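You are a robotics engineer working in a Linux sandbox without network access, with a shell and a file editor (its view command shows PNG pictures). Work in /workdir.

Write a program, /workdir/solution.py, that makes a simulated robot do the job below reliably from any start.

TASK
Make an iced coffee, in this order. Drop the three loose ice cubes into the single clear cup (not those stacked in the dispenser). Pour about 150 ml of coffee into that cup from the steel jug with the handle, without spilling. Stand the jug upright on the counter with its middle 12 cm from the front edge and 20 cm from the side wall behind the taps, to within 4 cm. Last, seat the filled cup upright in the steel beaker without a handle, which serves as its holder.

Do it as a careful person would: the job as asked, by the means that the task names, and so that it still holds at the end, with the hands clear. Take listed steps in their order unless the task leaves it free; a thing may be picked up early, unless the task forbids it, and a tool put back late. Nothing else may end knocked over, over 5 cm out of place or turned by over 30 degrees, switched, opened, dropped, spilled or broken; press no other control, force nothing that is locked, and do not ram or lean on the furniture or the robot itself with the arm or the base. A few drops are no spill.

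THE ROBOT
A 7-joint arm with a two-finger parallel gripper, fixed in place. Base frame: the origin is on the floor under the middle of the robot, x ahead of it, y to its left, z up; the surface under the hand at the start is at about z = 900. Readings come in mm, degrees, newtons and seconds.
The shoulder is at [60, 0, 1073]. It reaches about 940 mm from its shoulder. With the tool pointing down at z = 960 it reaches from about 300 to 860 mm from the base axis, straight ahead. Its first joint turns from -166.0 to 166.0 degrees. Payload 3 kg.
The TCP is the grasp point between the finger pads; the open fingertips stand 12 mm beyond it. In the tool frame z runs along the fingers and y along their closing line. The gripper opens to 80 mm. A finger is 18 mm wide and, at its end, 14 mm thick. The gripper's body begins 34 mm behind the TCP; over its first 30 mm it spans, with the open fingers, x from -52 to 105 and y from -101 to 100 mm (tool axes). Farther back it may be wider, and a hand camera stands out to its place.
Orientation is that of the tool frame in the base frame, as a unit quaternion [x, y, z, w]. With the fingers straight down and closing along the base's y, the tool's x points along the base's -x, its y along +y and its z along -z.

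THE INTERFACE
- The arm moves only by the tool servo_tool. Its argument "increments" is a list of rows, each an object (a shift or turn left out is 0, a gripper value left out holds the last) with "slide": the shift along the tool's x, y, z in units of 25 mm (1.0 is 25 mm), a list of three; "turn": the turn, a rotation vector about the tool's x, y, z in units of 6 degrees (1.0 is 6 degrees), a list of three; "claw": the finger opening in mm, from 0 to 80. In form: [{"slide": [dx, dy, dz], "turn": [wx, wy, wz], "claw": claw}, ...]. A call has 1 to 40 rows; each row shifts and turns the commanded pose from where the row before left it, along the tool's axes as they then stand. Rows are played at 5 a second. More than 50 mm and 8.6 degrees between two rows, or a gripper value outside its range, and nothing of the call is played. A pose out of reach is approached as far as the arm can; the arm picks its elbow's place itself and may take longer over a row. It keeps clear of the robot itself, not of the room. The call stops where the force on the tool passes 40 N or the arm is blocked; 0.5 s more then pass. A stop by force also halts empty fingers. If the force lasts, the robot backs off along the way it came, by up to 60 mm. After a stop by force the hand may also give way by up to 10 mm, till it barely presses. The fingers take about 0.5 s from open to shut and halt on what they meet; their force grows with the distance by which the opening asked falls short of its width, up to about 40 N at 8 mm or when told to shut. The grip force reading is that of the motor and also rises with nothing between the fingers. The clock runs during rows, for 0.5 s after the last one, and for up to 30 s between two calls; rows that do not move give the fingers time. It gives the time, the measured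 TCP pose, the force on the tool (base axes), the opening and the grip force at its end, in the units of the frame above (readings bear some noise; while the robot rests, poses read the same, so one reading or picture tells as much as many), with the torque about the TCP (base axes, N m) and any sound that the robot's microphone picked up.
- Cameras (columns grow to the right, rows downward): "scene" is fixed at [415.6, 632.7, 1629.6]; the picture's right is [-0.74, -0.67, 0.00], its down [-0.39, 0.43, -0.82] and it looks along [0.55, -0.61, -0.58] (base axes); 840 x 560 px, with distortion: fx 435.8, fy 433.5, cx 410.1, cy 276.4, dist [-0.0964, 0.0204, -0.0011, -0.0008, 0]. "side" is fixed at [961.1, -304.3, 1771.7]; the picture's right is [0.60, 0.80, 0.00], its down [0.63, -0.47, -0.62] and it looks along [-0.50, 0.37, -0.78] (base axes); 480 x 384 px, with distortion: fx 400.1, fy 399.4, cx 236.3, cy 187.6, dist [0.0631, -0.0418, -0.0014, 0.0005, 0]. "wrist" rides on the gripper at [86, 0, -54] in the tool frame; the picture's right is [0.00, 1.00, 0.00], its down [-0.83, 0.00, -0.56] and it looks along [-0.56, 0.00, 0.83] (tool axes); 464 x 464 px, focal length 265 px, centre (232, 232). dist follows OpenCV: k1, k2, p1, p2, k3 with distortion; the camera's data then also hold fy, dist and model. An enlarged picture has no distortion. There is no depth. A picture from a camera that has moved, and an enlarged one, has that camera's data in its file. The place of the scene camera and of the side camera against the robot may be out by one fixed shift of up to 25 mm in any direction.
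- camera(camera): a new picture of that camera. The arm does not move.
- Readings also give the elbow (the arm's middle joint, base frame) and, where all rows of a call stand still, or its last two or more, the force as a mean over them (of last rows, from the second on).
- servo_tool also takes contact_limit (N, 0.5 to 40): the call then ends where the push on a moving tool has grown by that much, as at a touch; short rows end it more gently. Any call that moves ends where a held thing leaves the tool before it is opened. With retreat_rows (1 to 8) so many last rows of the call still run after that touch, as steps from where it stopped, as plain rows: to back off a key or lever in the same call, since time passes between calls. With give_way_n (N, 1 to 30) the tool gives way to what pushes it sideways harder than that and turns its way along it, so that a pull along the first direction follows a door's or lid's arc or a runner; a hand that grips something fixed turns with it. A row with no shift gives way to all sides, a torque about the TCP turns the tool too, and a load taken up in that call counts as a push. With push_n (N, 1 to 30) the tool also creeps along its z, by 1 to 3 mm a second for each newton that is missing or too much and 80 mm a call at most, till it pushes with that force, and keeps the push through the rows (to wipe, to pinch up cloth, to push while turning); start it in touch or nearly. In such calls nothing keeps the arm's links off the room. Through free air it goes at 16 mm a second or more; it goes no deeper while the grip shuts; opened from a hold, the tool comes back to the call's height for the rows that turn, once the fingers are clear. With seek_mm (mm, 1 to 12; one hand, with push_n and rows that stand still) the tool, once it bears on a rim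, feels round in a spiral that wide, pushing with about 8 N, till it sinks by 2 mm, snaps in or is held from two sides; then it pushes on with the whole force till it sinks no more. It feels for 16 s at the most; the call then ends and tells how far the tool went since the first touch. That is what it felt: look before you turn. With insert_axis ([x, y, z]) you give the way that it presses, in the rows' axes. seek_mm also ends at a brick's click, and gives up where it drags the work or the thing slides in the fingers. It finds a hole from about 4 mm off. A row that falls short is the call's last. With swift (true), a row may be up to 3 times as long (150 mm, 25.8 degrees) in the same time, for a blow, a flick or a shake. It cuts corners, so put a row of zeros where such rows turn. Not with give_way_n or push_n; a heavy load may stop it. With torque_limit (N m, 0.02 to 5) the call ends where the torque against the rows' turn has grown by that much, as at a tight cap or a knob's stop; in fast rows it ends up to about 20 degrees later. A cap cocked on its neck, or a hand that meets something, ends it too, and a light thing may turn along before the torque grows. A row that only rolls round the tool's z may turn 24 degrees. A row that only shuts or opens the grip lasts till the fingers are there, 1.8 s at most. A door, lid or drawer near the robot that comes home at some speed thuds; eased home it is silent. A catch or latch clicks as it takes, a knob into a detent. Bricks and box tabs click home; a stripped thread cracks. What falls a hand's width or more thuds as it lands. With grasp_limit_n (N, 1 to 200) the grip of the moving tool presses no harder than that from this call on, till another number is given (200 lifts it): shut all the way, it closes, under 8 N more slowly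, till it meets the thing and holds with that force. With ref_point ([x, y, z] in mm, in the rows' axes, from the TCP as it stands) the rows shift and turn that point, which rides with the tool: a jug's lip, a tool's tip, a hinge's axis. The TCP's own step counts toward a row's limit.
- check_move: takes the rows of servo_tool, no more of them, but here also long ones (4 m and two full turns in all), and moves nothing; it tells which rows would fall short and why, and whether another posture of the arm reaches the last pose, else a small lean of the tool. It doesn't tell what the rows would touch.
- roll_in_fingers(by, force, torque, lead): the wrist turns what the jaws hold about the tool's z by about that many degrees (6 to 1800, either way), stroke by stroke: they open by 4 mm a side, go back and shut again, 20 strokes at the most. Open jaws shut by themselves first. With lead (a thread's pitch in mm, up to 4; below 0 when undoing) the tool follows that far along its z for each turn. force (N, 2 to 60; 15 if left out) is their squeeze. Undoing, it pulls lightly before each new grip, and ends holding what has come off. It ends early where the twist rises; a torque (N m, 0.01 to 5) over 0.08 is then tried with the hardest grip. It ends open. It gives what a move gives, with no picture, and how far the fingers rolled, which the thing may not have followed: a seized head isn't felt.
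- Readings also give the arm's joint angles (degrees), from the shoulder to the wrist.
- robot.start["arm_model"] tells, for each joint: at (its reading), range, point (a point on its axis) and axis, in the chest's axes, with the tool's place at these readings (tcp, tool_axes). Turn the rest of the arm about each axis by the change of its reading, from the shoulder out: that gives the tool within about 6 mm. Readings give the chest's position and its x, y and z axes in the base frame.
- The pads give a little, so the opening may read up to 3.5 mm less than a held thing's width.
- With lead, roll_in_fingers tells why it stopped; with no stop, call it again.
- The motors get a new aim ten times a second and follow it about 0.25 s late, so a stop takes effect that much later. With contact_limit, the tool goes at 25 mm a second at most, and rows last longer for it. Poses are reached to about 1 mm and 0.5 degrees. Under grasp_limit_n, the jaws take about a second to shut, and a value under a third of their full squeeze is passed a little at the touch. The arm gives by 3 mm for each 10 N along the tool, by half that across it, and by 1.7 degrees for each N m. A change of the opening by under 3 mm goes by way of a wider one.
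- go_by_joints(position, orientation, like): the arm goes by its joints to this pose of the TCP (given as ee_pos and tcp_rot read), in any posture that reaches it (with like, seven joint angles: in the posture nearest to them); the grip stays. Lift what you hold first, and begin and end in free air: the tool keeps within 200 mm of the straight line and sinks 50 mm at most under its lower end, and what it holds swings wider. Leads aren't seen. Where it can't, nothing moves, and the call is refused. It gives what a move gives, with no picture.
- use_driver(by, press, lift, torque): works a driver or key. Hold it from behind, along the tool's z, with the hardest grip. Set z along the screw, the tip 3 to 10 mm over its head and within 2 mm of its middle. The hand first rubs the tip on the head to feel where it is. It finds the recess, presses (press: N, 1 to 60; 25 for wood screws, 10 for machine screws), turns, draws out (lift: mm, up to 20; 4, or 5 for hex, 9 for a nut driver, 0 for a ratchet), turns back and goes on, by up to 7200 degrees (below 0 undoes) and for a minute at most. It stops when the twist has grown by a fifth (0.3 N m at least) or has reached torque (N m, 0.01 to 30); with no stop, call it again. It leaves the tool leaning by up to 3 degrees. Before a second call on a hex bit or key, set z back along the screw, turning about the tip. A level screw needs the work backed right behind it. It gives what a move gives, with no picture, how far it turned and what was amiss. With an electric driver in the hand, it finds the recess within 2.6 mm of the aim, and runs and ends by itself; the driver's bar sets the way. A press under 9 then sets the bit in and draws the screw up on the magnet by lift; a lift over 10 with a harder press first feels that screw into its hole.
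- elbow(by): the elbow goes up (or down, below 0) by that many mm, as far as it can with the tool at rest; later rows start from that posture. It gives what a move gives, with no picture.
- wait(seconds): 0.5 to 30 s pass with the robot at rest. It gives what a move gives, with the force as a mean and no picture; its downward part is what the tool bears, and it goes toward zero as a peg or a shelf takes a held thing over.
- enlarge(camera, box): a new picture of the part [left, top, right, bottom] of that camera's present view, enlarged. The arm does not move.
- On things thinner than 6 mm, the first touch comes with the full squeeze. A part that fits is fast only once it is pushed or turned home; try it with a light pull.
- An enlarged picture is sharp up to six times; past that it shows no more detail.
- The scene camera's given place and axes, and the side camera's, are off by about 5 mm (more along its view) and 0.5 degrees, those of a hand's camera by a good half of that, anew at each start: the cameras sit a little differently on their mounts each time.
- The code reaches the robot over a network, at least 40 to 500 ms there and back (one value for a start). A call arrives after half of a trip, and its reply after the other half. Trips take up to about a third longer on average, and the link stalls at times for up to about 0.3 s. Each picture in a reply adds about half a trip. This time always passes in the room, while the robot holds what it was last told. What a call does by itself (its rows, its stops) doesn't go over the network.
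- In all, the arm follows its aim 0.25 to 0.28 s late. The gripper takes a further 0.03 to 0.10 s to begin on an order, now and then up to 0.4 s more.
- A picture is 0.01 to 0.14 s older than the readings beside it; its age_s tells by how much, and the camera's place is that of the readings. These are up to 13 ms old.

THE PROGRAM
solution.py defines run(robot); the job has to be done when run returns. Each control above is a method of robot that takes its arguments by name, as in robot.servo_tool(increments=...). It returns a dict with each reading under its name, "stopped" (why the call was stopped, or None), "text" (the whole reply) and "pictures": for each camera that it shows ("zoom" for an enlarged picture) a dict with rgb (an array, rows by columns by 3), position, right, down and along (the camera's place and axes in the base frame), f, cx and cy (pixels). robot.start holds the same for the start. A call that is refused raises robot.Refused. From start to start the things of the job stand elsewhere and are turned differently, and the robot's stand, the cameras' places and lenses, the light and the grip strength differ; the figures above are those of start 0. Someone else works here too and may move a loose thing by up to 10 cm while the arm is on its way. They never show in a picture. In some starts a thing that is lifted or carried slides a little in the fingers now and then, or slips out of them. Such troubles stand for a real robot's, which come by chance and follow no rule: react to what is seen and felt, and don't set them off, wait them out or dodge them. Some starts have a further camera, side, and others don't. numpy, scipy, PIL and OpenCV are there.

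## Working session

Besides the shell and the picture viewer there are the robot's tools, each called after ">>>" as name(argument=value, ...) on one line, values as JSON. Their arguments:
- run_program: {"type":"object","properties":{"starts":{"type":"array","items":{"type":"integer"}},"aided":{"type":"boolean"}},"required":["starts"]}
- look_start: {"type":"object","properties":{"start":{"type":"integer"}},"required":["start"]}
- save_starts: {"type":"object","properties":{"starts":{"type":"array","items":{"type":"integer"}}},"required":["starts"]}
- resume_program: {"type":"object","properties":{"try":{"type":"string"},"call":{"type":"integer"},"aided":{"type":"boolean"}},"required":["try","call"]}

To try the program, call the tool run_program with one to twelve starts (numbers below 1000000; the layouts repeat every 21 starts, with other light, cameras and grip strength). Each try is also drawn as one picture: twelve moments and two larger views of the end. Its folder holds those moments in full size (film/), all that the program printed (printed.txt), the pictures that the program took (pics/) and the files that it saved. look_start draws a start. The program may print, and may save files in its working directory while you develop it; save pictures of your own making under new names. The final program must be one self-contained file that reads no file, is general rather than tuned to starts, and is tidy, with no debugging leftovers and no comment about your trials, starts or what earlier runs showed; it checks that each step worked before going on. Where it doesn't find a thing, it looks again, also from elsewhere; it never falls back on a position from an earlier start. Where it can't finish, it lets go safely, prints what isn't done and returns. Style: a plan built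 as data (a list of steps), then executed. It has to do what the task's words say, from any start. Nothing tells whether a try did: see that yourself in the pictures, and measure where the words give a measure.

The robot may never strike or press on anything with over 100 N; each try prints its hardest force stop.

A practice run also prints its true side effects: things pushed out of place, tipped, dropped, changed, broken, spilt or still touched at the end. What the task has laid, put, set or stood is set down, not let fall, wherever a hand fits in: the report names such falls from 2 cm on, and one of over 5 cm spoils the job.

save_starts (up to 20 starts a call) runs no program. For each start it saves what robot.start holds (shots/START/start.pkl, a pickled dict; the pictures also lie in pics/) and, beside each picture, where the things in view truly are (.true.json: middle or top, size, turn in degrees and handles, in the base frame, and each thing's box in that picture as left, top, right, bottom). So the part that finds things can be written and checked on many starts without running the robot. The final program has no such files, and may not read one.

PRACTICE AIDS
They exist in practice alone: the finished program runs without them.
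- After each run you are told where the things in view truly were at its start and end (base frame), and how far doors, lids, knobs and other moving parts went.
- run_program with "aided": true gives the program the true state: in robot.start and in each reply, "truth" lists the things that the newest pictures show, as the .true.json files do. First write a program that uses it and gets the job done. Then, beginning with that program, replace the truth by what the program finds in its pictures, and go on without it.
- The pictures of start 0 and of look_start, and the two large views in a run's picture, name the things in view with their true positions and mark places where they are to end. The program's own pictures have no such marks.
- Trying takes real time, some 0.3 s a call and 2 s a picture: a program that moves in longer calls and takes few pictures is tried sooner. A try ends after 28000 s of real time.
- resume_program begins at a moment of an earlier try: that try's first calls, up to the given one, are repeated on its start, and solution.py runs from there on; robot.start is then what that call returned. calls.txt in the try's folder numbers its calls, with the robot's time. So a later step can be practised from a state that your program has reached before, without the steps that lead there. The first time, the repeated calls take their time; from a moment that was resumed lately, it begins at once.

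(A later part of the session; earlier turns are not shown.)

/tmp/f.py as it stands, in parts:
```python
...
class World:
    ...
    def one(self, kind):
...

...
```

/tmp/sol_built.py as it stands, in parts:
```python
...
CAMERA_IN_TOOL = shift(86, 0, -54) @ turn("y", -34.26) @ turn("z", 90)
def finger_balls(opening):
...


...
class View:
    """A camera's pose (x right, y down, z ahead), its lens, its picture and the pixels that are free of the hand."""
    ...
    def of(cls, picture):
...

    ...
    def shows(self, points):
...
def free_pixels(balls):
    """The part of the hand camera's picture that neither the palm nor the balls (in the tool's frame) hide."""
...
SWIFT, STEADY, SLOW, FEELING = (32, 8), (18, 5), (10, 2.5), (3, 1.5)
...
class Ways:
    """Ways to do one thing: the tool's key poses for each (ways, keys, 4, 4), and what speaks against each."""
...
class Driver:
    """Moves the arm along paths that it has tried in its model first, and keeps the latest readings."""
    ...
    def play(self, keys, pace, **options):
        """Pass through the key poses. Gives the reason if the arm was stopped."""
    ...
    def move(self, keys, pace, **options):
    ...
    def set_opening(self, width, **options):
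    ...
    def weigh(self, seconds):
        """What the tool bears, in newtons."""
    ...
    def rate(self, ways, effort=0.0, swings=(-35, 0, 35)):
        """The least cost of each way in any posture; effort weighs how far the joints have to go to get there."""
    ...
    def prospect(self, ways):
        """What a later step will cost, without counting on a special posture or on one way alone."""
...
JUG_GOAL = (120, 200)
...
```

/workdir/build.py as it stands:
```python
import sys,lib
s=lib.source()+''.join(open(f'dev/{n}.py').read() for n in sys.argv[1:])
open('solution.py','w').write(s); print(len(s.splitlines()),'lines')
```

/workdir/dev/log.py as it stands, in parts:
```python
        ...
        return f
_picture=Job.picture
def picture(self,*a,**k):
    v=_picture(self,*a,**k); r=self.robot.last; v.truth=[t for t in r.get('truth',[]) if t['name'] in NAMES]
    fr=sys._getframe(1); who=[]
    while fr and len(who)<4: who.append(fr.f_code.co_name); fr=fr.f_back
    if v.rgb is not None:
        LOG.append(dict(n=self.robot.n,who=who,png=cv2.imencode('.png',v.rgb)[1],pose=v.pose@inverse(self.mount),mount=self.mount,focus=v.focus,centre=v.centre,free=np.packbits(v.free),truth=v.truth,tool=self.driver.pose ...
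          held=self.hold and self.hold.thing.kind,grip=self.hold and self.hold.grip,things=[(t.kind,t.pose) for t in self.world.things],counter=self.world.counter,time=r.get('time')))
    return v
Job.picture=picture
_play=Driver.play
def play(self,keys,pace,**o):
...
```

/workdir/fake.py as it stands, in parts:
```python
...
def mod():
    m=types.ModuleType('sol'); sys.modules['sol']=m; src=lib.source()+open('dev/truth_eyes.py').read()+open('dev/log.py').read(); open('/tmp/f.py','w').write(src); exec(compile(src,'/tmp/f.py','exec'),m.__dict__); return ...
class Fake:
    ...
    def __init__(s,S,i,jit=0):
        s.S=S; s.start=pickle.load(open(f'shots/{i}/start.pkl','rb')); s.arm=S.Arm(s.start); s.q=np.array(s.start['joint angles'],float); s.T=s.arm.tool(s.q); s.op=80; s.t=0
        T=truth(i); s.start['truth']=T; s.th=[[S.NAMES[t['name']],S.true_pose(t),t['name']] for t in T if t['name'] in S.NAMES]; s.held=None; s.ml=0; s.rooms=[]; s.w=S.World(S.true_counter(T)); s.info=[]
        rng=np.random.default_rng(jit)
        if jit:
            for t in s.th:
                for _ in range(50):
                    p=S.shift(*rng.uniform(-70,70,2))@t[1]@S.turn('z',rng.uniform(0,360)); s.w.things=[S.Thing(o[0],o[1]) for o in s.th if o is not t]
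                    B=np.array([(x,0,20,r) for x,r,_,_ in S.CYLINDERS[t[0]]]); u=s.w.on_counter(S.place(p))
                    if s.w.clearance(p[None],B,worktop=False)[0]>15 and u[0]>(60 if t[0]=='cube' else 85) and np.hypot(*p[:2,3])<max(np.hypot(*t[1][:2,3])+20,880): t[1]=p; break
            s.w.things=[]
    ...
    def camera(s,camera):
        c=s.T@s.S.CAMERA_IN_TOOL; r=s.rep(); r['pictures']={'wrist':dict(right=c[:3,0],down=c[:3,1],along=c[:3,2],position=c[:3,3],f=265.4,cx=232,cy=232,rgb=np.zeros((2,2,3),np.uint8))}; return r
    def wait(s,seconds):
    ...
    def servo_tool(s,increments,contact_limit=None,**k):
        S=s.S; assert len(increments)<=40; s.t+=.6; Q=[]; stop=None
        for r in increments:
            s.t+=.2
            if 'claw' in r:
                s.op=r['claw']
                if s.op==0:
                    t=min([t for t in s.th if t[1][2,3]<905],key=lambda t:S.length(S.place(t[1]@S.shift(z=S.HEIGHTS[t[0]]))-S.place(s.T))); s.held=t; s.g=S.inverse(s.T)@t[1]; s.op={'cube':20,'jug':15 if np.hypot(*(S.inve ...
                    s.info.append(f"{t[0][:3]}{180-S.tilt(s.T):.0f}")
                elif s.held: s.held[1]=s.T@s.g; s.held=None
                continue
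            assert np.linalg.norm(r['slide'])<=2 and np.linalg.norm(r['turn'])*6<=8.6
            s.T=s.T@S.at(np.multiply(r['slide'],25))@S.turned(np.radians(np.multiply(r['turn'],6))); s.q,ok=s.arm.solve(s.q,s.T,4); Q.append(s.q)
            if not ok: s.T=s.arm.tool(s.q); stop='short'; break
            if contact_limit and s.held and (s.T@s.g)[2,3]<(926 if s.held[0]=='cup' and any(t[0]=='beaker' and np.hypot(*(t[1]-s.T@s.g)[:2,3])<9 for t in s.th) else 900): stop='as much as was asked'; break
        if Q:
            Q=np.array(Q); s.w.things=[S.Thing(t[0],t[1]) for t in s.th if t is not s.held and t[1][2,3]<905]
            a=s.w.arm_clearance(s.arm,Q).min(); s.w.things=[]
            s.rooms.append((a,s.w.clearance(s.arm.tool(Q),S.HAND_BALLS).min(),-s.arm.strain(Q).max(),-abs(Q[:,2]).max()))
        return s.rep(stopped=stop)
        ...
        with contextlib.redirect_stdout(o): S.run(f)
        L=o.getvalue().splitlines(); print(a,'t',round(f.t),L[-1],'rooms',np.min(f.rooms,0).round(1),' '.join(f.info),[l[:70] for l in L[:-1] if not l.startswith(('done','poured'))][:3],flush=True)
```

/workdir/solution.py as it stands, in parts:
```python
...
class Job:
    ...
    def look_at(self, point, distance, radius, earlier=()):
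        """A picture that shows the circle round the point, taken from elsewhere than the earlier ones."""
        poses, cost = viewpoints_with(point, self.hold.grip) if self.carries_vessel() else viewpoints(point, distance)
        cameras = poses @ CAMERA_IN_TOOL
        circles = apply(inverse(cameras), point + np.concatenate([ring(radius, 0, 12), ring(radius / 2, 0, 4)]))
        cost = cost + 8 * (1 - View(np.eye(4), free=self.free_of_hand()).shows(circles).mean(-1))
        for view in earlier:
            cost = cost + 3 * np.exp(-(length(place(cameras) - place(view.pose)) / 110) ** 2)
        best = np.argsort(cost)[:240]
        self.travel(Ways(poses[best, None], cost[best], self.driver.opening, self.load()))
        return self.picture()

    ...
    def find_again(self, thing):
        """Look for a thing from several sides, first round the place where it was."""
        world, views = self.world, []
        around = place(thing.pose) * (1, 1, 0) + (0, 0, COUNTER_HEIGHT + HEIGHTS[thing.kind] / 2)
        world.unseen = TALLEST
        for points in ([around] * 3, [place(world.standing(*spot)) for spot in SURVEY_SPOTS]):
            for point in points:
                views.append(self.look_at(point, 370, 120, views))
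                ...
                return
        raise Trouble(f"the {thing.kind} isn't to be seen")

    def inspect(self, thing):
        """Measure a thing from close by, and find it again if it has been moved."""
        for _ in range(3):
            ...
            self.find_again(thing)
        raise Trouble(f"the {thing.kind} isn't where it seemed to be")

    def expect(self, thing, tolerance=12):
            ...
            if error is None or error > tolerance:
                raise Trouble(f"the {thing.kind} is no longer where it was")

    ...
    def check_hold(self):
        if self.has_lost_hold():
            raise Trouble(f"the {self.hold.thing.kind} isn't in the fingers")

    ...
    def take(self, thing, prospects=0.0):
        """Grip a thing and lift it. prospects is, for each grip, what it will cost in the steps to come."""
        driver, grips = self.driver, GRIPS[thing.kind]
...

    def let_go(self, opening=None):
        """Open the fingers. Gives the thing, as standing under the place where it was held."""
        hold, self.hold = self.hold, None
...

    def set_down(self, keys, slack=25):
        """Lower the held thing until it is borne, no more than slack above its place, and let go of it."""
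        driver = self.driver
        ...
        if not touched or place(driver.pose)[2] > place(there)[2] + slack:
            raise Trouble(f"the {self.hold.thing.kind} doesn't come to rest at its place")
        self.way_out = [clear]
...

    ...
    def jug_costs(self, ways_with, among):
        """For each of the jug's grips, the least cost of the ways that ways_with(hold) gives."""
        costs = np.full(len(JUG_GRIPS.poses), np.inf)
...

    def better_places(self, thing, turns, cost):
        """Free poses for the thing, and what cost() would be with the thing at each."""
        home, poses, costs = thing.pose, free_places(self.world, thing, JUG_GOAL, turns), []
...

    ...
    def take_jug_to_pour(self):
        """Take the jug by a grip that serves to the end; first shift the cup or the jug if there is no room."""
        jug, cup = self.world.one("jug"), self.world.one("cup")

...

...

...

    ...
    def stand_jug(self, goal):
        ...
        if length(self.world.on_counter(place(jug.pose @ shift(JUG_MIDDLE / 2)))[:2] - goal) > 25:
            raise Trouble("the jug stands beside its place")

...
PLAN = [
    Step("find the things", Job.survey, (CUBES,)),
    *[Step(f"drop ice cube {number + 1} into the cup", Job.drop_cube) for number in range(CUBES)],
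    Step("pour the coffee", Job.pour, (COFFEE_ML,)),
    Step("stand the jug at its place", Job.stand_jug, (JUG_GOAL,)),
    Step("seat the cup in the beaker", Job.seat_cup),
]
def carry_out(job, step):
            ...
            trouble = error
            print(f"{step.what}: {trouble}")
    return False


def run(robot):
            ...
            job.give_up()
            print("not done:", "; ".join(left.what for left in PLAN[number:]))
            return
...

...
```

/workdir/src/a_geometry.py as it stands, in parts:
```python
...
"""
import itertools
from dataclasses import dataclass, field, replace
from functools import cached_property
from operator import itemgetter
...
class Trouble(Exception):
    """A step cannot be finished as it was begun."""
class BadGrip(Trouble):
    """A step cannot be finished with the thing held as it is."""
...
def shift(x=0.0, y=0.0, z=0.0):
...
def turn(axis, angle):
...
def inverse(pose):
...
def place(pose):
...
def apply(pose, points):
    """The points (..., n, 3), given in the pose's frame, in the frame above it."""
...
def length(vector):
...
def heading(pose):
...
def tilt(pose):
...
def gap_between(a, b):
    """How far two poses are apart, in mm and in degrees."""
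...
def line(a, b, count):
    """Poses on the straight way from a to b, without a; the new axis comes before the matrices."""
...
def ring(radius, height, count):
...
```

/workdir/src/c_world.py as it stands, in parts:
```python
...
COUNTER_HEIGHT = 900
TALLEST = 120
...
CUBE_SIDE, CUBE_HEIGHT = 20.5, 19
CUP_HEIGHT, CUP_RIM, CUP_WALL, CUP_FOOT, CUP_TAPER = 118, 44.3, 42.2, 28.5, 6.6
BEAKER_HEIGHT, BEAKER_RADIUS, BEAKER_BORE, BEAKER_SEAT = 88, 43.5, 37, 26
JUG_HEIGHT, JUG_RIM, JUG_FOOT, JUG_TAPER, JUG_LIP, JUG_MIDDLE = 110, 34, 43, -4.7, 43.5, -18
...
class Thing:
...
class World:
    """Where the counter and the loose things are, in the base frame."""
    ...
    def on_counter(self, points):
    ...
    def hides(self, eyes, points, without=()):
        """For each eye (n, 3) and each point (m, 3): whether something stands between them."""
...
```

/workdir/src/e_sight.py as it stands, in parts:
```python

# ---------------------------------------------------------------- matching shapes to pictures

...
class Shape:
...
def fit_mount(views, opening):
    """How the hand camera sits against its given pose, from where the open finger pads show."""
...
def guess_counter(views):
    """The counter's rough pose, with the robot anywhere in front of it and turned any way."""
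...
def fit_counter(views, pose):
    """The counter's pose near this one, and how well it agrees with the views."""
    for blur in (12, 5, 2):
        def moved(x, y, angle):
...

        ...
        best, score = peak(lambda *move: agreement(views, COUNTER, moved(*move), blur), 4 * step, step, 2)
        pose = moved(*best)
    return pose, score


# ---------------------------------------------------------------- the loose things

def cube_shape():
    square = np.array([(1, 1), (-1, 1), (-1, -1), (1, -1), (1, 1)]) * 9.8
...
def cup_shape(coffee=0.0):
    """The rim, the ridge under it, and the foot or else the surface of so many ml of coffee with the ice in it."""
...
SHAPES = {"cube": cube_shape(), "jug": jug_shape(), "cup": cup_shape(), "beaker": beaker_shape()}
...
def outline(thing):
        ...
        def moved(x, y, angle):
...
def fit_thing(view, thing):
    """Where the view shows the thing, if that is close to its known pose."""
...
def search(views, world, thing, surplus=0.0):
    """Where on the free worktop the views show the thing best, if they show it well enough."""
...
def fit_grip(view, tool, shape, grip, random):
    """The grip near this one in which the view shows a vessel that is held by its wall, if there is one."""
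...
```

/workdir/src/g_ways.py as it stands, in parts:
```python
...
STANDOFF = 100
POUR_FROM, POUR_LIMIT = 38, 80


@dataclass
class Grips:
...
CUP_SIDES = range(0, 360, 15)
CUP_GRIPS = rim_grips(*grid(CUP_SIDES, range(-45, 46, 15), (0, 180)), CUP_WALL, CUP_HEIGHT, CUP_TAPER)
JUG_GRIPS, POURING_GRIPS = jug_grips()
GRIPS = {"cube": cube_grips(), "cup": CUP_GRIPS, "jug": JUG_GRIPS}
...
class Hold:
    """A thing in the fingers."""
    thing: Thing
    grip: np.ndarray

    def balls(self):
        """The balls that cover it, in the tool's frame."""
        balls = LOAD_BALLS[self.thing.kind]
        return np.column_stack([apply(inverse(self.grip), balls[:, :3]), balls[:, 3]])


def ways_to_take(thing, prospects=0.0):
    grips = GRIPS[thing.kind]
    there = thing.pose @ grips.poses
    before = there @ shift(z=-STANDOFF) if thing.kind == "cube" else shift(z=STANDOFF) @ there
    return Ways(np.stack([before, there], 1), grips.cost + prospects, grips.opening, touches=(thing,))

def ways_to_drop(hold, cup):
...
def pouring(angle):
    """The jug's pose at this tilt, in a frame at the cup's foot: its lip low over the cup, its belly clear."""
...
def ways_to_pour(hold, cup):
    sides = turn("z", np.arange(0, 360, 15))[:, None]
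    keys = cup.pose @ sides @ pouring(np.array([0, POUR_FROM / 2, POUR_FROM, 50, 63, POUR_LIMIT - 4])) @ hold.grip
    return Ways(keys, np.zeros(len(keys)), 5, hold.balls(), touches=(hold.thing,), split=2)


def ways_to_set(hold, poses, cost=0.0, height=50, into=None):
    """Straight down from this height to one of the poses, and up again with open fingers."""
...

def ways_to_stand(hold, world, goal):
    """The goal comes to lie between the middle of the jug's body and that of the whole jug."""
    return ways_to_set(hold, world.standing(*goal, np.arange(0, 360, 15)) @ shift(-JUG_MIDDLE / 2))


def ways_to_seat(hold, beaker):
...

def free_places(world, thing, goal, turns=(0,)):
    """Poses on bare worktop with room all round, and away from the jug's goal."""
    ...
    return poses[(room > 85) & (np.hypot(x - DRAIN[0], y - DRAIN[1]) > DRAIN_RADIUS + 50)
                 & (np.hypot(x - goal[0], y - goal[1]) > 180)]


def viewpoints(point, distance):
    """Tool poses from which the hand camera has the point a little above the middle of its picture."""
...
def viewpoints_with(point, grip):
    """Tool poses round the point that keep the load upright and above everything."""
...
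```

```bash
cd /workdir; cat > src/h_job.py <<'E'


# ---------------------------------------------------------------- looking and handling

SURVEY_SPOTS = [(170, 440), (160, 200), (400, 420), (560, 470), (520, 700), (330, 560)]
HEIGHTS = {"cube": CUBE_HEIGHT, "cup": CUP_HEIGHT, "jug": JUG_HEIGHT, "beaker": BEAKER_HEIGHT}
LEAST_PINCH_DEPTH, MOST_SWIVEL = 8, 20


class Worker:
    """Looks at things, takes them and sets them down, and keeps its picture of the world up to date."""

    def __init__(self, robot):
        self.robot = robot
        self.world = World(None, unseen=TALLEST)
        self.driver = Driver(robot, self.world)
        self.mount = np.eye(4)
        self.hold = None
        self.way_out = []   # the poses that lead back out of the narrow place that the hand is in
        self.missing = []   # things that aren't where the world has them
        self.setbacks = []  # poses at which something went wrong

    # ------------------------------------------------------------ looking

    def load(self):
        return self.hold.balls() if self.hold else None

    def carries_vessel(self):
        return self.hold is not None and self.hold.thing.kind != "cube"

    def free_of_hand(self):
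        balls = finger_balls(self.driver.opening)
        return free_pixels(np.concatenate([balls, self.load()]) if self.hold else balls)

    def picture(self):
        """A view from the hand camera. It also tells how a vessel sits in the fingers by now."""
        driver, hold = self.driver, self.hold
        view = View.of(self.robot.camera(camera="wrist")["pictures"]["wrist"])
        view.pose = view.pose @ self.mount
        if self.carries_vessel():
            past_fingers = replace(view, free=free_pixels(finger_balls(driver.opening)), edge_maps={})
            hold.update(fit_grip(past_fingers, driver.pose, hold.thing.shape, hold.grip, driver.random))
        view.free = self.free_of_hand()
        return view

    def look_at(self, point, distance, radius, earlier=()):
        """A picture that shows the circle round the point, taken from elsewhere than the earlier ones."""
        poses, cost = viewpoints_with(point, self.hold.grip) if self.carries_vessel() else viewpoints(point, distance)
        cameras = poses @ CAMERA_IN_TOOL
        circle = point + np.concatenate([ring(radius, 0, 12), ring(radius / 2, 0, 4)])
        cost = cost + 8 * (1 - View(np.eye(4), free=self.free_of_hand()).shows(apply(inverse(cameras), circle)).mean(-1))
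        for view in earlier:
            cost = cost + 3 * np.exp(-(length(place(cameras) - place(view.pose)) / 110) ** 2)
        best = np.argsort(cost)[:240]
        cost = cost[best] + 6 * self.world.hides(place(cameras[best]), point + ring(radius / 4, 0, 6)).mean(-1)
        self.travel(Ways(poses[best, None], cost, self.driver.opening, self.load()))
        return self.picture()

    def look_around(self, views):
        """Add views of the whole work area, each from a new side."""
        for spot in SURVEY_SPOTS:
            views.append(self.look_at(place(self.world.standing(*spot)), 400, 110, views))

    def share_in_sight(self, view, thing):
        points = outline(thing)
        return (view.shows(points) & ~self.world.hides(place(view.pose)[None], points, (thing,))[0]).mean()

    def check_neighbours(self, view, target):
        """Vessels that stand near the hand and in plain sight have to be where the world has them."""
        for thing in self.world.things:
            near = length(place(thing.pose) - place(view.pose)) < 420
            if near and thing is not target and thing.kind != "cube" and self.share_in_sight(view, thing) > 0.8:
                if fit_thing(view, thing) is None:
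                    self.missing.append(thing)
                    raise Trouble(f"the {thing.kind} doesn't show at its place")

    def confirm(self, view, thing):
        """Correct the thing's place by a view. Gives how far it was out; infinitely far if it isn't there."""
        pose = fit_thing(view, thing)
        if pose is None:
            return np.inf
        error, thing.pose = length(place(pose) - place(thing.pose)), pose
        return error

    def find_again(self, thing):
        """Look for a thing from several sides: first round the place where it was, then everywhere."""
        world, views = self.world, []
        world.unseen = TALLEST
        for _ in range(3):
            views.append(self.look_at(place(thing.pose @ shift(z=HEIGHTS[thing.kind] / 2)), 370, 120, views))
        pose = search(views, world, thing, surplus=0.12)
        if pose is None:
            self.look_around(views)
            pose = search(views, world, thing)
        world.unseen = 0
        if pose is None:
            raise Trouble(f"the {thing.kind} isn't to be seen")
        thing.pose = pose

    def inspect(self, thing):
        """Measure a thing from close by, and find it again if it has been moved."""
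        views = []
        for _ in range(4):
            views.append(self.look_at(place(thing.pose @ shift(z=HEIGHTS[thing.kind])), 210, 60, views))
            error = self.confirm(views[-1], thing)
            if error < 12:
                return self.check_neighbours(views[-1], thing)
            if np.isinf(error):
                self.find_again(thing)
        raise Trouble(f"the {thing.kind} isn't where it seemed to be")

    def expect(self, thing, tolerance=12):
        """A last look before the hand goes on: the thing has to be at its place, as far as it is in sight."""
        view = self.picture()
        if self.share_in_sight(view, thing) > 0.3 and self.confirm(view, thing) > tolerance:
            raise Trouble(f"the {thing.kind} is no longer where it was")
        self.check_neighbours(view, thing)

    # ------------------------------------------------------------ handling

    def travel(self, ways):
        """Go to the beginning of the best of the ways, if possible one that hasn't failed before."""
        for pose in self.setbacks:
            distance, angle = gap_between(ways.keys, pose)
            ways.cost = ways.cost + 3 * np.exp(-(distance / 60) ** 2 - (angle / 25) ** 2).max(-1)
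        way = self.driver.travel(ways, STEADY if self.carries_vessel() else SWIFT)
        self.check_hold()
        return way

    def has_lost_hold(self):
        if not self.hold:
            return False
        least, most = GRIPS[self.hold.thing.kind].widths
        return not least < self.driver.opening < most

    def check_hold(self):
        if self.has_lost_hold():
            raise Trouble(f"the {self.hold.thing.kind} isn't in the fingers")

    def check_firm(self):
        """By the last picture, the vessel has to sit deep and straight in the fingers."""
        hold = self.hold
        if not hold.seen or HEIGHTS[hold.thing.kind] - place(hold.grip)[2] < LEAST_PINCH_DEPTH \
                or gap_between(hold.grip, hold.first_grip)[1] > MOST_SWIVEL:
            raise BadGrip(f"the {hold.thing.kind} doesn't sit in the fingers as it should")

    def leave(self):
        way_out, self.way_out = self.way_out, []
        if len(way_out):
            self.driver.move(way_out, SLOW if self.carries_vessel() else STEADY)

    def take(self, thing, prospects=0.0):
        """Grip a thing and lift it. prospects is, for each grip, what it will cost in the steps to come."""
        driver, grips = self.driver, GRIPS[thing.kind]
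        driver.set_opening(grips.opening)
        way = self.travel(ways_to_take(thing, prospects))
        self.expect(thing)
        before, there = ways_to_take(thing).keys[way]
        self.way_out = [before]
        driver.move(line(before, there, 4)[0], STEADY)
        driver.move(there, FEELING, contact_limit=3.5)
        self.expect(thing, 6)
        driver.set_opening(0, grasp_limit_n=grips.squeeze)
        self.world.things.remove(thing)
        self.hold = Hold(thing, inverse(thing.pose) @ driver.pose)
        self.check_hold()
        driver.move(line(there, before, STANDOFF)[grips.lift - 1], SLOW)
        self.check_hold()
        self.way_out = []
        if self.carries_vessel():
            self.picture()
            self.check_firm()

    def let_go(self, opening=None):
        """Open the fingers. Gives the thing, as standing under the place where it was held."""
        hold, self.hold = self.hold, None
        pose = self.driver.pose @ inverse(hold.grip)
        hold.thing.pose = shift(*place(pose)[:2], COUNTER_HEIGHT) @ turn("z", heading(pose))
        self.driver.set_opening(opening or GRIPS[hold.thing.kind].opening)
        return hold.thing

    def set_down(self, keys, slack=25):
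        """Lower the held thing until it is borne, no more than slack above its place, and let go of it."""
        driver = self.driver
        above, there, clear = keys
        self.way_out = [above]
        driver.move(above, SLOW)
        touched = driver.play(shift(z=-15) @ there, FEELING, contact_limit=4)
        self.check_hold()
        if not touched or place(driver.pose)[2] > place(there)[2] + slack:
            raise Trouble(f"the {self.hold.thing.kind} doesn't come to rest at its place")
        self.way_out = [clear]
        self.world.things.append(self.let_go())
        self.leave()

    def set_down_at(self, poses, cost):
        """Set the held thing down at the best of these poses on the worktop."""
        way = self.travel(ways_to_set(self.hold, poses, cost))
        self.check_neighbours(self.picture(), None)
        self.set_down(ways_to_set(self.hold, poses).keys[way])

    def put_aside(self):
        """Set the held thing down close by: where it came from, or at a free place."""
        thing, held = self.hold.thing, self.driver.pose @ inverse(self.hold.grip)
        places = np.concatenate([thing.pose[None], free_places(self.world, thing)])
        poses = (places[:, None] @ turn("z", np.arange(0, 360, 60))).reshape(-1, 4, 4)
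        self.set_down_at(poses, length(place(poses) - place(held)) / 100)

    def recover(self, trouble):
        """After a trouble: note a lost load, get the hand clear, find what is missing, and give up a bad grip."""
        self.setbacks.append(self.driver.pose)
        if self.has_lost_hold():
            self.world.things.append(self.let_go())
        self.leave()
        while self.missing:
            self.inspect(self.missing.pop())
        if self.hold and isinstance(trouble, BadGrip):
            self.put_aside()

    def give_up(self):
        """Get the hand clear, and set down what it holds."""
        for _ in range(3):
            self.missing = []
            with suppress(Trouble, self.robot.Refused):
                return self.recover(BadGrip())


# ---------------------------------------------------------------- the steps

ML_PER_NEWTON, ML_PER_DEGREE = 102, 9.5
HARD_POUR = 10


class Job(Worker):
    """Each step may be begun anew after a trouble, and goes on from what is already done."""

    def __init__(self, robot):
        super().__init__(robot)
        self.beaker, self.jug, self.cup = [Thing(kind, SHAPES[kind]) for kind in ("beaker", "jug", "cup")]
        self.survey = []
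        self.full_weight, self.poured = None, 0.0

    def find_counter(self):
        """From the fixed cameras and the hand's at first, then from all round with the hand's alone."""
        if self.setbacks:
            self.driver.move(shift(z=25) @ self.driver.pose @ turn("z", 10), SLOW)
        self.mount = np.eye(4)
        first = self.picture()
        fixed = [View.of(self.robot.camera(camera=name)["pictures"][name])
                 for name in self.robot.start["pictures"] if name != "wrist"]
        self.world.counter = fit_counter([first], guess_counter([first, *fixed]))
        self.survey = []
        self.look_around(self.survey)
        self.mount = fit_mount(self.survey, self.driver.opening)
        for view in self.survey:
            view.pose = view.pose @ self.mount
        self.world.counter = fit_counter(self.survey, self.world.counter)

    def find_things(self, cubes):
        world = self.world
        if world.things:
            world.things = []
            self.look_around(self.survey)
        for thing in (self.beaker, self.jug, self.cup, *[Thing("cube", SHAPES["cube"]) for _ in range(cubes)]):
            thing.pose = search(self.survey, world, thing)
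            if thing.pose is None:
                raise Trouble(f"a {thing.kind} isn't to be seen")
            world.things.append(thing)
        world.unseen = 0

    def drop_cube(self):
        driver, cup = self.driver, self.cup
        if not self.hold:
            cubes = [thing for thing in self.world.things if thing.kind == "cube"]
            cube = min(cubes, key=lambda cube: driver.rate(ways_to_take(cube)).min())
            self.inspect(cube)
            self.take(cube)
        self.inspect(cup)
        way = self.travel(ways_to_drop(self.hold, cup))
        self.expect(cup)
        before, there = ways_to_drop(self.hold, cup).keys[way]
        self.way_out = [before]
        driver.move(line(before, there, 2), SLOW)
        self.expect(cup)
        self.check_hold()
        self.let_go(30)
        self.leave()

    def jug_costs(self, ways_with, among):
        """For each of the jug's grips, the least cost of the ways that ways_with(hold) gives."""
        costs = np.full(len(JUG_GRIPS.poses), np.inf)
        for k in among:
            costs[k] = self.driver.prospect(ways_with(Hold(self.jug, JUG_GRIPS.poses[k])))
        return costs

    def better_places(self, thing, turns, cost):
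        """Free poses for the thing, and what cost() would be with the thing at each."""
        home, poses, costs = thing.pose, free_places(self.world, thing, turns), []
        for thing.pose in poses:
            costs.append(cost() + length(place(thing.pose) - place(home)) / 300)
        thing.pose = home
        return poses, np.array(costs)

    def shift_thing(self, thing, poses, costs):
        best = np.argsort(costs)[:40]
        self.inspect(thing)
        self.take(thing)
        self.set_down_at(poses[best], 2 * costs[best])
        self.inspect(thing)

    def take_jug_to_pour(self):
        """Take the jug by a grip that serves to the end; first shift the cup or the jug if there is no room."""
        jug, cup = self.jug, self.cup

        def taking():
            return self.driver.rate(ways_to_take(jug))

        def pours(among):
            return self.jug_costs(lambda hold: ways_to_pour(hold, cup), among)

        standing = self.jug_costs(lambda hold: ways_to_stand(hold, self.world), POURING_GRIPS)
        for shifts in range(3):
            self.inspect(jug)
            handling = taking() + standing
            pouring_here = pours(np.argsort(handling)[:20])
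            if (handling + pouring_here).min() < HARD_POUR or shifts == 2:
                return self.take(jug, standing + pouring_here)
            poses, costs = self.better_places(cup, (0,), lambda: min(handling + pours(np.argsort(handling)[:4])))
            if costs.min() < HARD_POUR:
                turns = turn("z", np.arange(0, 360, 45))
                self.shift_thing(cup, (poses[:, None] @ turns).reshape(-1, 4, 4), np.repeat(costs, len(turns)))
            else:
                rest = standing + np.minimum(pours(POURING_GRIPS), HARD_POUR)
                self.shift_thing(jug, *self.better_places(jug, range(0, 360, 60), lambda: min(taking() + rest)))

    def weigh_poured(self, seconds):
        weight = self.driver.weigh(seconds)
        self.check_hold()
        self.poured = (self.full_weight - weight) * ML_PER_NEWTON
        self.cup.shape = cup_shape(self.poured)

    def tilt_jug(self, side, angle, pace):
        """Bring the lip over the cup from this side, with the jug tilted so far."""
        keys = self.cup.pose @ side @ pouring(np.linspace(angle, 0, 12)) @ self.hold.grip
        self.way_out = keys[1:]
        self.driver.move(keys[::-1] if angle == POUR_FROM else keys[0], pace)

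    def pour(self, amount):
        """Tilt the jug bit by bit, and weigh it in between."""
        driver, cup = self.driver, self.cup
        if self.hold and self.hold.thing is not self.jug:
            self.put_aside()
        if not self.hold:
            self.take_jug_to_pour()
        if self.full_weight is None:
            self.full_weight = driver.weigh(20)
        self.inspect(cup)
        self.check_firm()
        side = POUR_SIDES[self.travel(ways_to_pour(self.hold, cup))]
        self.expect(cup)
        self.check_firm()
        self.tilt_jug(side, POUR_FROM, SLOW)
        while self.poured < amount - 5:
            self.expect(cup, 8)
            self.check_firm()
            angle = tilt(driver.pose @ inverse(self.hold.grip))
            if angle > POUR_LIMIT:
                break
            self.tilt_jug(side, angle + min(4, 0.8 * (amount - self.poured) / ML_PER_DEGREE), FEELING)
            driver.weigh(1.5)
            self.weigh_poured(2 if self.poured < amount - 80 else 10)
        self.leave()
        self.weigh_poured(15)
        print(f"{self.poured:.0f} ml are poured")
        if self.poured < amount - 18:
            raise Trouble("that is too little")

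    def jug_is_at_goal(self):
        self.inspect(self.jug)
        return length(self.world.on_counter(place(self.jug.pose @ shift(JUG_MIDDLE / 2)))[:2] - JUG_GOAL) < 25

    def stand_jug(self):
        if not self.hold:
            if self.jug_is_at_goal():
                return
            standing = self.jug_costs(lambda hold: ways_to_stand(hold, self.world), range(len(JUG_GRIPS.poses)))
            self.take(self.jug, standing)
        self.picture()
        self.set_down_at(jug_goals(self.world), 0)
        if not self.jug_is_at_goal():
            raise Trouble("the jug stands beside its place")

    def seat_cup(self):
        cup, beaker = self.cup, self.beaker
        if beaker in self.world.things:
            if not self.hold:
                self.inspect(beaker)
                self.inspect(cup)
                one_side = CUP_GRIPS.poses[:len(CUP_GRIPS.poses) // len(CUP_SIDES)]
                seating = [self.driver.prospect(ways_to_seat(Hold(cup, grip), beaker)) for grip in one_side]
                self.take(cup, np.tile(seating, len(CUP_SIDES)))
            self.inspect(beaker)
            way = self.travel(ways_to_seat(self.hold, beaker))
            self.expect(beaker)
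            self.set_down(ways_to_seat(self.hold, beaker).keys[way], slack=12)
            cup.pose = cup.pose @ shift(z=BEAKER_SEAT)
            self.world.things.remove(beaker)
        self.inspect(cup)
        if length(place(cup.pose) - place(beaker.pose @ shift(z=BEAKER_SEAT))) > 12:
            raise Trouble("the cup doesn't sit in the beaker")


# ---------------------------------------------------------------- the plan

@dataclass
class Step:
    what: str
    action: callable
    arguments: tuple = ()


COFFEE_ML, CUBES, ATTEMPTS = 150, 3, 8
PLAN = [
    Step("find the counter", Job.find_counter),
    Step("find the things", Job.find_things, (CUBES,)),
    *[Step(f"drop ice cube {number + 1} into the cup", Job.drop_cube) for number in range(CUBES)],
    Step("pour the coffee", Job.pour, (COFFEE_ML,)),
    Step("stand the jug at its place", Job.stand_jug),
    Step("seat the cup in the beaker", Job.seat_cup),
]


def carry_out(job, step):
    trouble = None
    for _ in range(ATTEMPTS):
        try:
            if trouble:
                job.recover(trouble)
            step.action(job, *step.arguments)
            return True
        except (Trouble, job.robot.Refused) as error:
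            trouble = error
            print(f"{step.what}: {trouble}")
    return False


def run(robot):
    job = Job(robot)
    for number, step in enumerate(PLAN):
        if not carry_out(job, step):
            job.give_up()
            print("not done:", "; ".join(left.what for left in PLAN[number:]))
            return
        print("done:", step.what)
E
python3 - <<'E'
g=open('src/g_ways.py').read()
g=g.replace('''    thing: Thing
    grip: np.ndarray

''','''    thing: Thing
    grip: np.ndarray
    seen: bool = True

    def __post_init__(self):
        self.first_grip = self.grip

    def update(self, grip):
        """Take over a grip that was measured, unless it is as good as the known one."""
        self.seen = grip is not None
        if self.seen and np.greater(gap_between(grip, self.grip), (2.5, 3.5)).any():
            self.grip = grip

''')
g=g.replace('''    sides = turn("z", np.arange(0, 360, 15))[:, None]
    keys = cup.pose @ sides @ pouring(np.array([0, POUR_FROM / 2, POUR_FROM, 50, 63, POUR_LIMIT - 4])) @ hold.grip
''','''    angles = np.array([0, POUR_FROM / 2, POUR_FROM, 50, 63, POUR_LIMIT - 4])
    keys = cup.pose @ POUR_SIDES[:, None] @ pouring(angles) @ hold.grip
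''')
g=g.replace("POUR_FROM, POUR_LIMIT = 38, 80\n","POUR_FROM, POUR_LIMIT = 38, 80\nPOUR_SIDES = turn(\"z\", np.arange(0, 360, 15))\nJUG_GOAL = (120, 200)\n")
g=g.replace('''def ways_to_stand(hold, world, goal):
    """The goal comes to lie between the middle of the jug's body and that of the whole jug."""
    return ways_to_set(hold, world.standing(*goal, np.arange(0, 360, 15)) @ shift(-JUG_MIDDLE / 2))
''','''def jug_goals(world):
    """The goal comes to lie between the middle of the jug's body and that of the whole jug."""
    return world.standing(*JUG_GOAL, np.arange(0, 360, 15)) @ shift(-JUG_MIDDLE / 2)


def ways_to_stand(hold, world):
    return ways_to_set(hold, jug_goals(world))
''')
g=g.replace("def free_places(world, thing, goal, turns=(0,)):","def free_places(world, thing, turns=(0,)):").replace("np.hypot(x - goal[0], y - goal[1])","np.hypot(x - JUG_GOAL[0], y - JUG_GOAL[1])")
open('src/g_ways.py','w').write(g)
a=open('src/a_geometry.py').read().replace("import itertools\n","import itertools\nfrom contextlib import suppress\n"); open('src/a_geometry.py','w').write(a)
e=open('src/e_sight.py').read()
e=e.replace('''    """The counter's pose near this one, and how well it agrees with the views."""''','''    """The counter's pose near this one that agrees best with the views."""''').replace('''        pose = moved(*best)
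    return pose, score


# ---------------------------------------------------------------- the loose''','''        pose = moved(*best)
    if score < 0.9:
        raise Trouble("the counter isn't to be made out")
    return pose


# ---------------------------------------------------------------- the loose''')
open('src/e_sight.py','w').write(e)
E
grep -n "def fit_counter" -A16 src/e_sight.py
```

```text
100:def fit_counter(views, pose):
101-    """The counter's pose near this one that agrees best with the views."""
102-    for blur in (12, 5, 2):
103-        def moved(x, y, angle):
104-            return pose @ shift(300, 400) @ turn("z", angle) @ shift(x - 300, y - 400)
105-
106-        step = np.multiply(blur, (1, 1, 0.15))
107-        best, score = peak(lambda *move: agreement(views, COUNTER, moved(*move), blur), 4 * step, step, 2)
108-        pose = moved(*best)
109-    if score < 0.9:
110-        raise Trouble("the counter isn't to be made out")
111-    return pose
112-
113-
114-# ---------------------------------------------------------------- the loose things
115-
116-def cube_shape():
```

```bash
cd /workdir; python3 - <<'E'
h=open('src/h_job.py').read()
h=h.replace('''    def tilt_jug(self, side, angle, pace):
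        """Bring the lip over the cup from this side, with the jug tilted so far."""
        keys = self.cup.pose @ side @ pouring(np.linspace(angle, 0, 12)) @ self.hold.grip
        self.way_out = keys[1:]
        self.driver.move(keys[::-1] if angle == POUR_FROM else keys[0], pace)
''','''    def tilt_jug(self, side, angles, pace):
        """Tilt the jug through these angles, with its lip over the cup from this side."""
        def keys(angles):
            return self.cup.pose @ side @ pouring(np.array(angles)) @ self.hold.grip

        self.driver.move(keys(angles), pace)
        self.way_out = keys(np.linspace(angles[-1], 0, 12)[1:])
''').replace("self.tilt_jug(side, POUR_FROM, SLOW)","self.tilt_jug(side, np.linspace(0, POUR_FROM, 4), SLOW)").replace("self.tilt_jug(side, angle + min(4, 0.8 * (amount - self.poured) / ML_PER_DEGREE), FEELING)","self.tilt_jug(side, [angle + min(4, 0.8 * (amount - self.poured) / ML_PER_DEGREE)], FEELING)")
open('src/h_job.py','w').write(h)
l=open('dev/log.py').read()
l=l.replace("_picture=Job.picture","_picture=Worker.picture").replace("Job.picture=picture","Worker.picture=picture")
l=l.replace("grip=self.hold and self.hold.grip,","grip=self.hold and self.hold.grip,first=self.hold and self.hold.first_grip,seen=self.hold and self.hold.seen,poured=self.poured,")
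l=l.replace("_play=Driver.play",'''_fit_near=fit_near
def fit_near(views,thing,pose,reach,turns):
    p,s=_fit_near(views,thing,pose,reach,turns)
    if len(views)==1 and LOG: LOG[-1].setdefault('fits',[]).append((thing.kind,pose,p,s,sys._getframe(2).f_code.co_name))
    return p,s
_print=print
def print(*a,**k): _print(f"[{STATE['robot'].n}/{len(LOG)-1}]" if 'robot' in STATE else '',*a,**k)
_play=Driver.play''')
open('dev/log.py','w').write(l)
E
cat > dev/truth_eyes.py <<'E'

# ======== dev only: perception by truth
import pickle,sys,time
NAMES={'ice cube':'cube','plastic cup':'cup','steel milk jug':'jug','steel beaker':'beaker'}
def true_pose(t):
    k=NAMES[t['name']]; c=t['centre']; z=t.get('foot_top_z',[900])[0]
    if k=='jug': return shift(c[0],c[1],z)@turn('z',t['yaw']+180)@shift(18)
    return shift(c[0],c[1],z)@turn('z',t['yaw'])
def true_counter(T):
    c=[t for t in T if t['name']=='right counter corner'][0]
    return shift(*c['top'])@turn('z',c['yaw']+90)@shift(-160,-310)
STATE={}
def guess_counter(views): return true_counter(STATE['robot'].start['truth'])
def fit_counter(views,pose): return pose
def fit_mount(views,opening): return np.eye(4)
def search(views,world,thing,surplus=0):
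    for v in views[::-1]:
        for t in v.truth:
            if NAMES.get(t['name'])==thing.kind and t['foot_top_z'][0]<903 and (thing.kind=='cube' or t['tilt']<10):
                p=true_pose(t)
                if all(length(place(p)-place(o.pose))>12 for o in world.things if o is not thing and o.kind==thing.kind): return p
def fit_thing(view,thing):
    for t in view.truth:
        if NAMES.get(t['name'])==thing.kind:
            p=true_pose(t)
            if length(place(p)-place(thing.pose))<15:
                p[2,3]=thing.pose[2,3]; return p
def fit_grip(view,tool,shape,grip,random): return grip
E
sed -i "s/r\['pictures'\]={'wrist':/r['pictures']={camera:/; s/np.zeros((2,2,3),np.uint8)/np.zeros((464,464,3),np.uint8)/; s/if not l.startswith(('done','poured'))/if 'done:' not in l[:18] and 'are poured' not in l/" fake.py
(OMP_NUM_THREADS=1 timeout 500 python3 fake.py 0 2 4 > /tmp/o1 2>&1 &  OMP_NUM_THREADS=1 timeout 500 python3 fake.py 1 3 5; wait; cat /tmp/o1); python3 build.py log
```

```text
Traceback (most recent call last):
  File "/workdir/fake.py", line 55, in <module>
    with contextlib.redirect_stdout(o): S.run(f)
                                        ~~~~~^^^
  File "/tmp/f.py", line 1530, in run
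    try: _run(r)
         ~~~~^^^
  File "/tmp/f.py", line 1454, in run
    if not carry_out(job, step):
           ~~~~~~~~~^^^^^^^^^^^
  File "/tmp/f.py", line 1443, in carry_out
    step.action(job, *step.arguments)
    ~~~~~~~~~~~^^^^^^^^^^^^^^^^^^^^^^
  File "/tmp/f.py", line 1255, in find_counter
    self.look_around(self.survey)
    ~~~~~~~~~~~~~~~~^^^^^^^^^^^^^
  File "/tmp/f.py", line 1064, in look_around
    views.append(self.look_at(place(self.world.standing(*spot)), 400, 110, views))
                 ~~~~~~~~~~~~^^^^^^^^^^^^^^^^^^^^^^^^^^^^^^^^^^^^^^^^^^^^^^^^^^^^
  File "/tmp/f.py", line 1058, in look_at
    self.travel(Ways(poses[best, None], cost, self.driver.opening, self.load()))
    ~~~~~~~~~~~^^^^^^^^^^^^^^^^^^^^^^^^^^^^^^^^^^^^^^^^^^^^^^^^^^^^^^^^^^^^^^^^^
  File "/tmp/f.py", line 1128, in travel
    way = self.driver.travel(ways, STEADY if self.carries_vessel() else SWIFT)
  File "/tmp/f.py", line 844, in travel
    self.move(route, pace)
    ~~~~~~~~~^^^^^^^^^^^^^
  File "/tmp/f.py", line 746, in move
    stopped = self.play(keys, pace, **options)
  File "/tmp/f.py", line 1522, in play
    s=_play(self,keys,pace,**o); d=np.abs(Q[0,-1]-self.joints).max()
  File "/tmp/f.py", line 739, in play
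    stopped = self.note(self.robot.servo_tool(increments=rows, **options))["stopped"]
                        ~~~~~~~~~~~~~~~~~~~~~^^^^^^^^^^^^^^^^^^^^^^^^^^^^
  File "/tmp/f.py", line 1496, in f
    s.last=getattr(s.r,k)(**kw); s.n+=1
           ~~~~~~~~~~~~~~^^^^^^
  File "/workdir/fake.py", line 48, in servo_tool
    a=s.w.arm_clearance(s.arm,Q).min(); s.w.things=[]
      ~~~~~~~~~~~~~~~~~^^^^^^^^^
  File "/tmp/f.py", line 357, in arm_clearance
    room = np.minimum(room, self.clearance(frames[k], balls))
                            ~~~~~~~~~~~~~~^^^^^^^^^^^^^^^^^^
  File "/tmp/f.py", line 346, in clearance
    room = [(self.distance(apply(flat[k:k + 600], balls[:, :3]), without, worktop) - balls[:, 3]).min(-1)
             ~~~~~~~~~~~~~^^^^^^^^^^^^^^^^^^^^^^^^^^^^^^^^^^^^^^^^^^^^^^^^^^^^^^^^
  File "/tmp/f.py", line 335, in distance
    parts.append(cylinder_distance(here, self.on_counter(place(thing.pose @ shift(x))), *size))
                                                               ~~~~~~~~~~~^~~~~~~~~~
ValueError: matmul: Input operand 0 does not have enough dimensions (has 0, gufunc core with signature (n?,k),(k,m?)->(n?,m?) requires 1)
1505 linesTraceback (most recent call last):
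  File "/workdir/fake.py", line 55, in <module>
    with contextlib.redirect_stdout(o): S.run(f)
                                        ~~~~~^^^
  File "/tmp/f.py", line 1530, in run
    try: _run(r)
         ~~~~^^^
  File "/tmp/f.py", line 1454, in run
    if not carry_out(job, step):
           ~~~~~~~~~^^^^^^^^^^^
  File "/tmp/f.py", line 1443, in carry_out
    step.action(job, *step.arguments)
    ~~~~~~~~~~~^^^^^^^^^^^^^^^^^^^^^^
  File "/tmp/f.py", line 1255, in find_counter
    self.look_around(self.survey)
    ~~~~~~~~~~~~~~~~^^^^^^^^^^^^^
  File "/tmp/f.py", line 1064, in look_around
    views.append(self.look_at(place(self.world.standing(*spot)), 400, 110, views))
                 ~~~~~~~~~~~~^^^^^^^^^^^^^^^^^^^^^^^^^^^^^^^^^^^^^^^^^^^^^^^^^^^^
  File "/tmp/f.py", line 1058, in look_at
    self.travel(Ways(poses[best, None], cost, self.driver.opening, self.load()))
    ~~~~~~~~~~~^^^^^^^^^^^^^^^^^^^^^^^^^^^^^^^^^^^^^^^^^^^^^^^^^^^^^^^^^^^^^^^^^
  File "/tmp/f.py", line 1128, in travel
    way = self.driver.travel(ways, STEADY if self.carries_vessel() else SWIFT)
  File "/tmp/f.py", line 844, in travel
    self.move(route, pace)
    ~~~~~~~~~^^^^^^^^^^^^^
  File "/tmp/f.py", line 746, in move
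    stopped = self.play(keys, pace, **options)
  File "/tmp/f.py", line 1522, in play
    s=_play(self,keys,pace,**o); d=np.abs(Q[0,-1]-self.joints).max()
  File "/tmp/f.py", line 739, in play
    stopped = self.note(self.robot.servo_tool(increments=rows, **options))["stopped"]
                        ~~~~~~~~~~~~~~~~~~~~~^^^^^^^^^^^^^^^^^^^^^^^^^^^^
  File "/tmp/f.py", line 1496, in f
    s.last=getattr(s.r,k)(**kw); s.n+=1
           ~~~~~~~~~~~~~~^^^^^^
  File "/workdir/fake.py", line 48, in servo_tool
    a=s.w.arm_clearance(s.arm,Q).min(); s.w.things=[]
      ~~~~~~~~~~~~~~~~~^^^^^^^^^
  File "/tmp/f.py", line 357, in arm_clearance
    room = np.minimum(room, self.clearance(frames[k], balls))
                            ~~~~~~~~~~~~~~^^^^^^^^^^^^^^^^^^
  File "/tmp/f.py", line 346, in clearance
    room = [(self.distance(apply(flat[k:k + 600], balls[:, :3]), without, worktop) - balls[:, 3]).min(-1)
             ~~~~~~~~~~~~~^^^^^^^^^^^^^^^^^^^^^^^^^^^^^^^^^^^^^^^^^^^^^^^^^^^^^^^^
  File "/tmp/f.py", line 335, in distance
    parts.append(cylinder_distance(here, self.on_counter(place(thing.pose @ shift(x))), *size))
                                                               ~~~~~~~~~~~^~~~~~~~~~
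ValueError: matmul: Input operand 0 does not have enough dimensions (has 0, gufunc core with signature (n?,k),(k,m?)->(n?,m?) requires 1)
```

```bash
cd /workdir; sed -i 's/S.Thing(o\[0\],o\[1\])/S.Thing(o[0],None,o[1])/; s/S.Thing(t\[0\],t\[1\])/S.Thing(t[0],None,t[1])/' fake.py
(OMP_NUM_THREADS=1 timeout 500 python3 fake.py 0 2 4 > /tmp/o1 2>&1 &  OMP_NUM_THREADS=1 timeout 500 python3 fake.py 1 3 5 2>&1 | tail -8; wait; tail -8 /tmp/o1); python3 build.py log
```

```text
1 t 375 [175/57] cpu 16 pictures 58 rooms [ 46.1  33.6  -0.1 -34.8] cub0 cub0 cub20 cup16 jug30 cup7 []
3 t 342 [155/50] cpu 13 pictures 51 rooms [ 23.   19.2  -0.2 -71.4] cub0 cub0 cub20 jug45 cup31 []
5 t 330 [155/50] cpu 13 pictures 51 rooms [ 30.7  20.8  -0.4 -47.6] cub20 cub10 cub22 jug45 cup45 []
0 t 342 [155/50] cpu 15 pictures 51 rooms [ 32.4  23.   -0.3 -31.7] cub0 cub20 cub10 jug5 cup7 []
2 t 351 [156/50] cpu 12 pictures 51 rooms [ 39.7  27.5  -0.1 -39.7] cub0 cub0 cub22 jug45 cup45 []
4 t 335 [155/50] cpu 13 pictures 51 rooms [ 49.6  19.9  -0.3 -40.5] cub0 cub20 cub22 jug30 cup7 []
1505 lines
```

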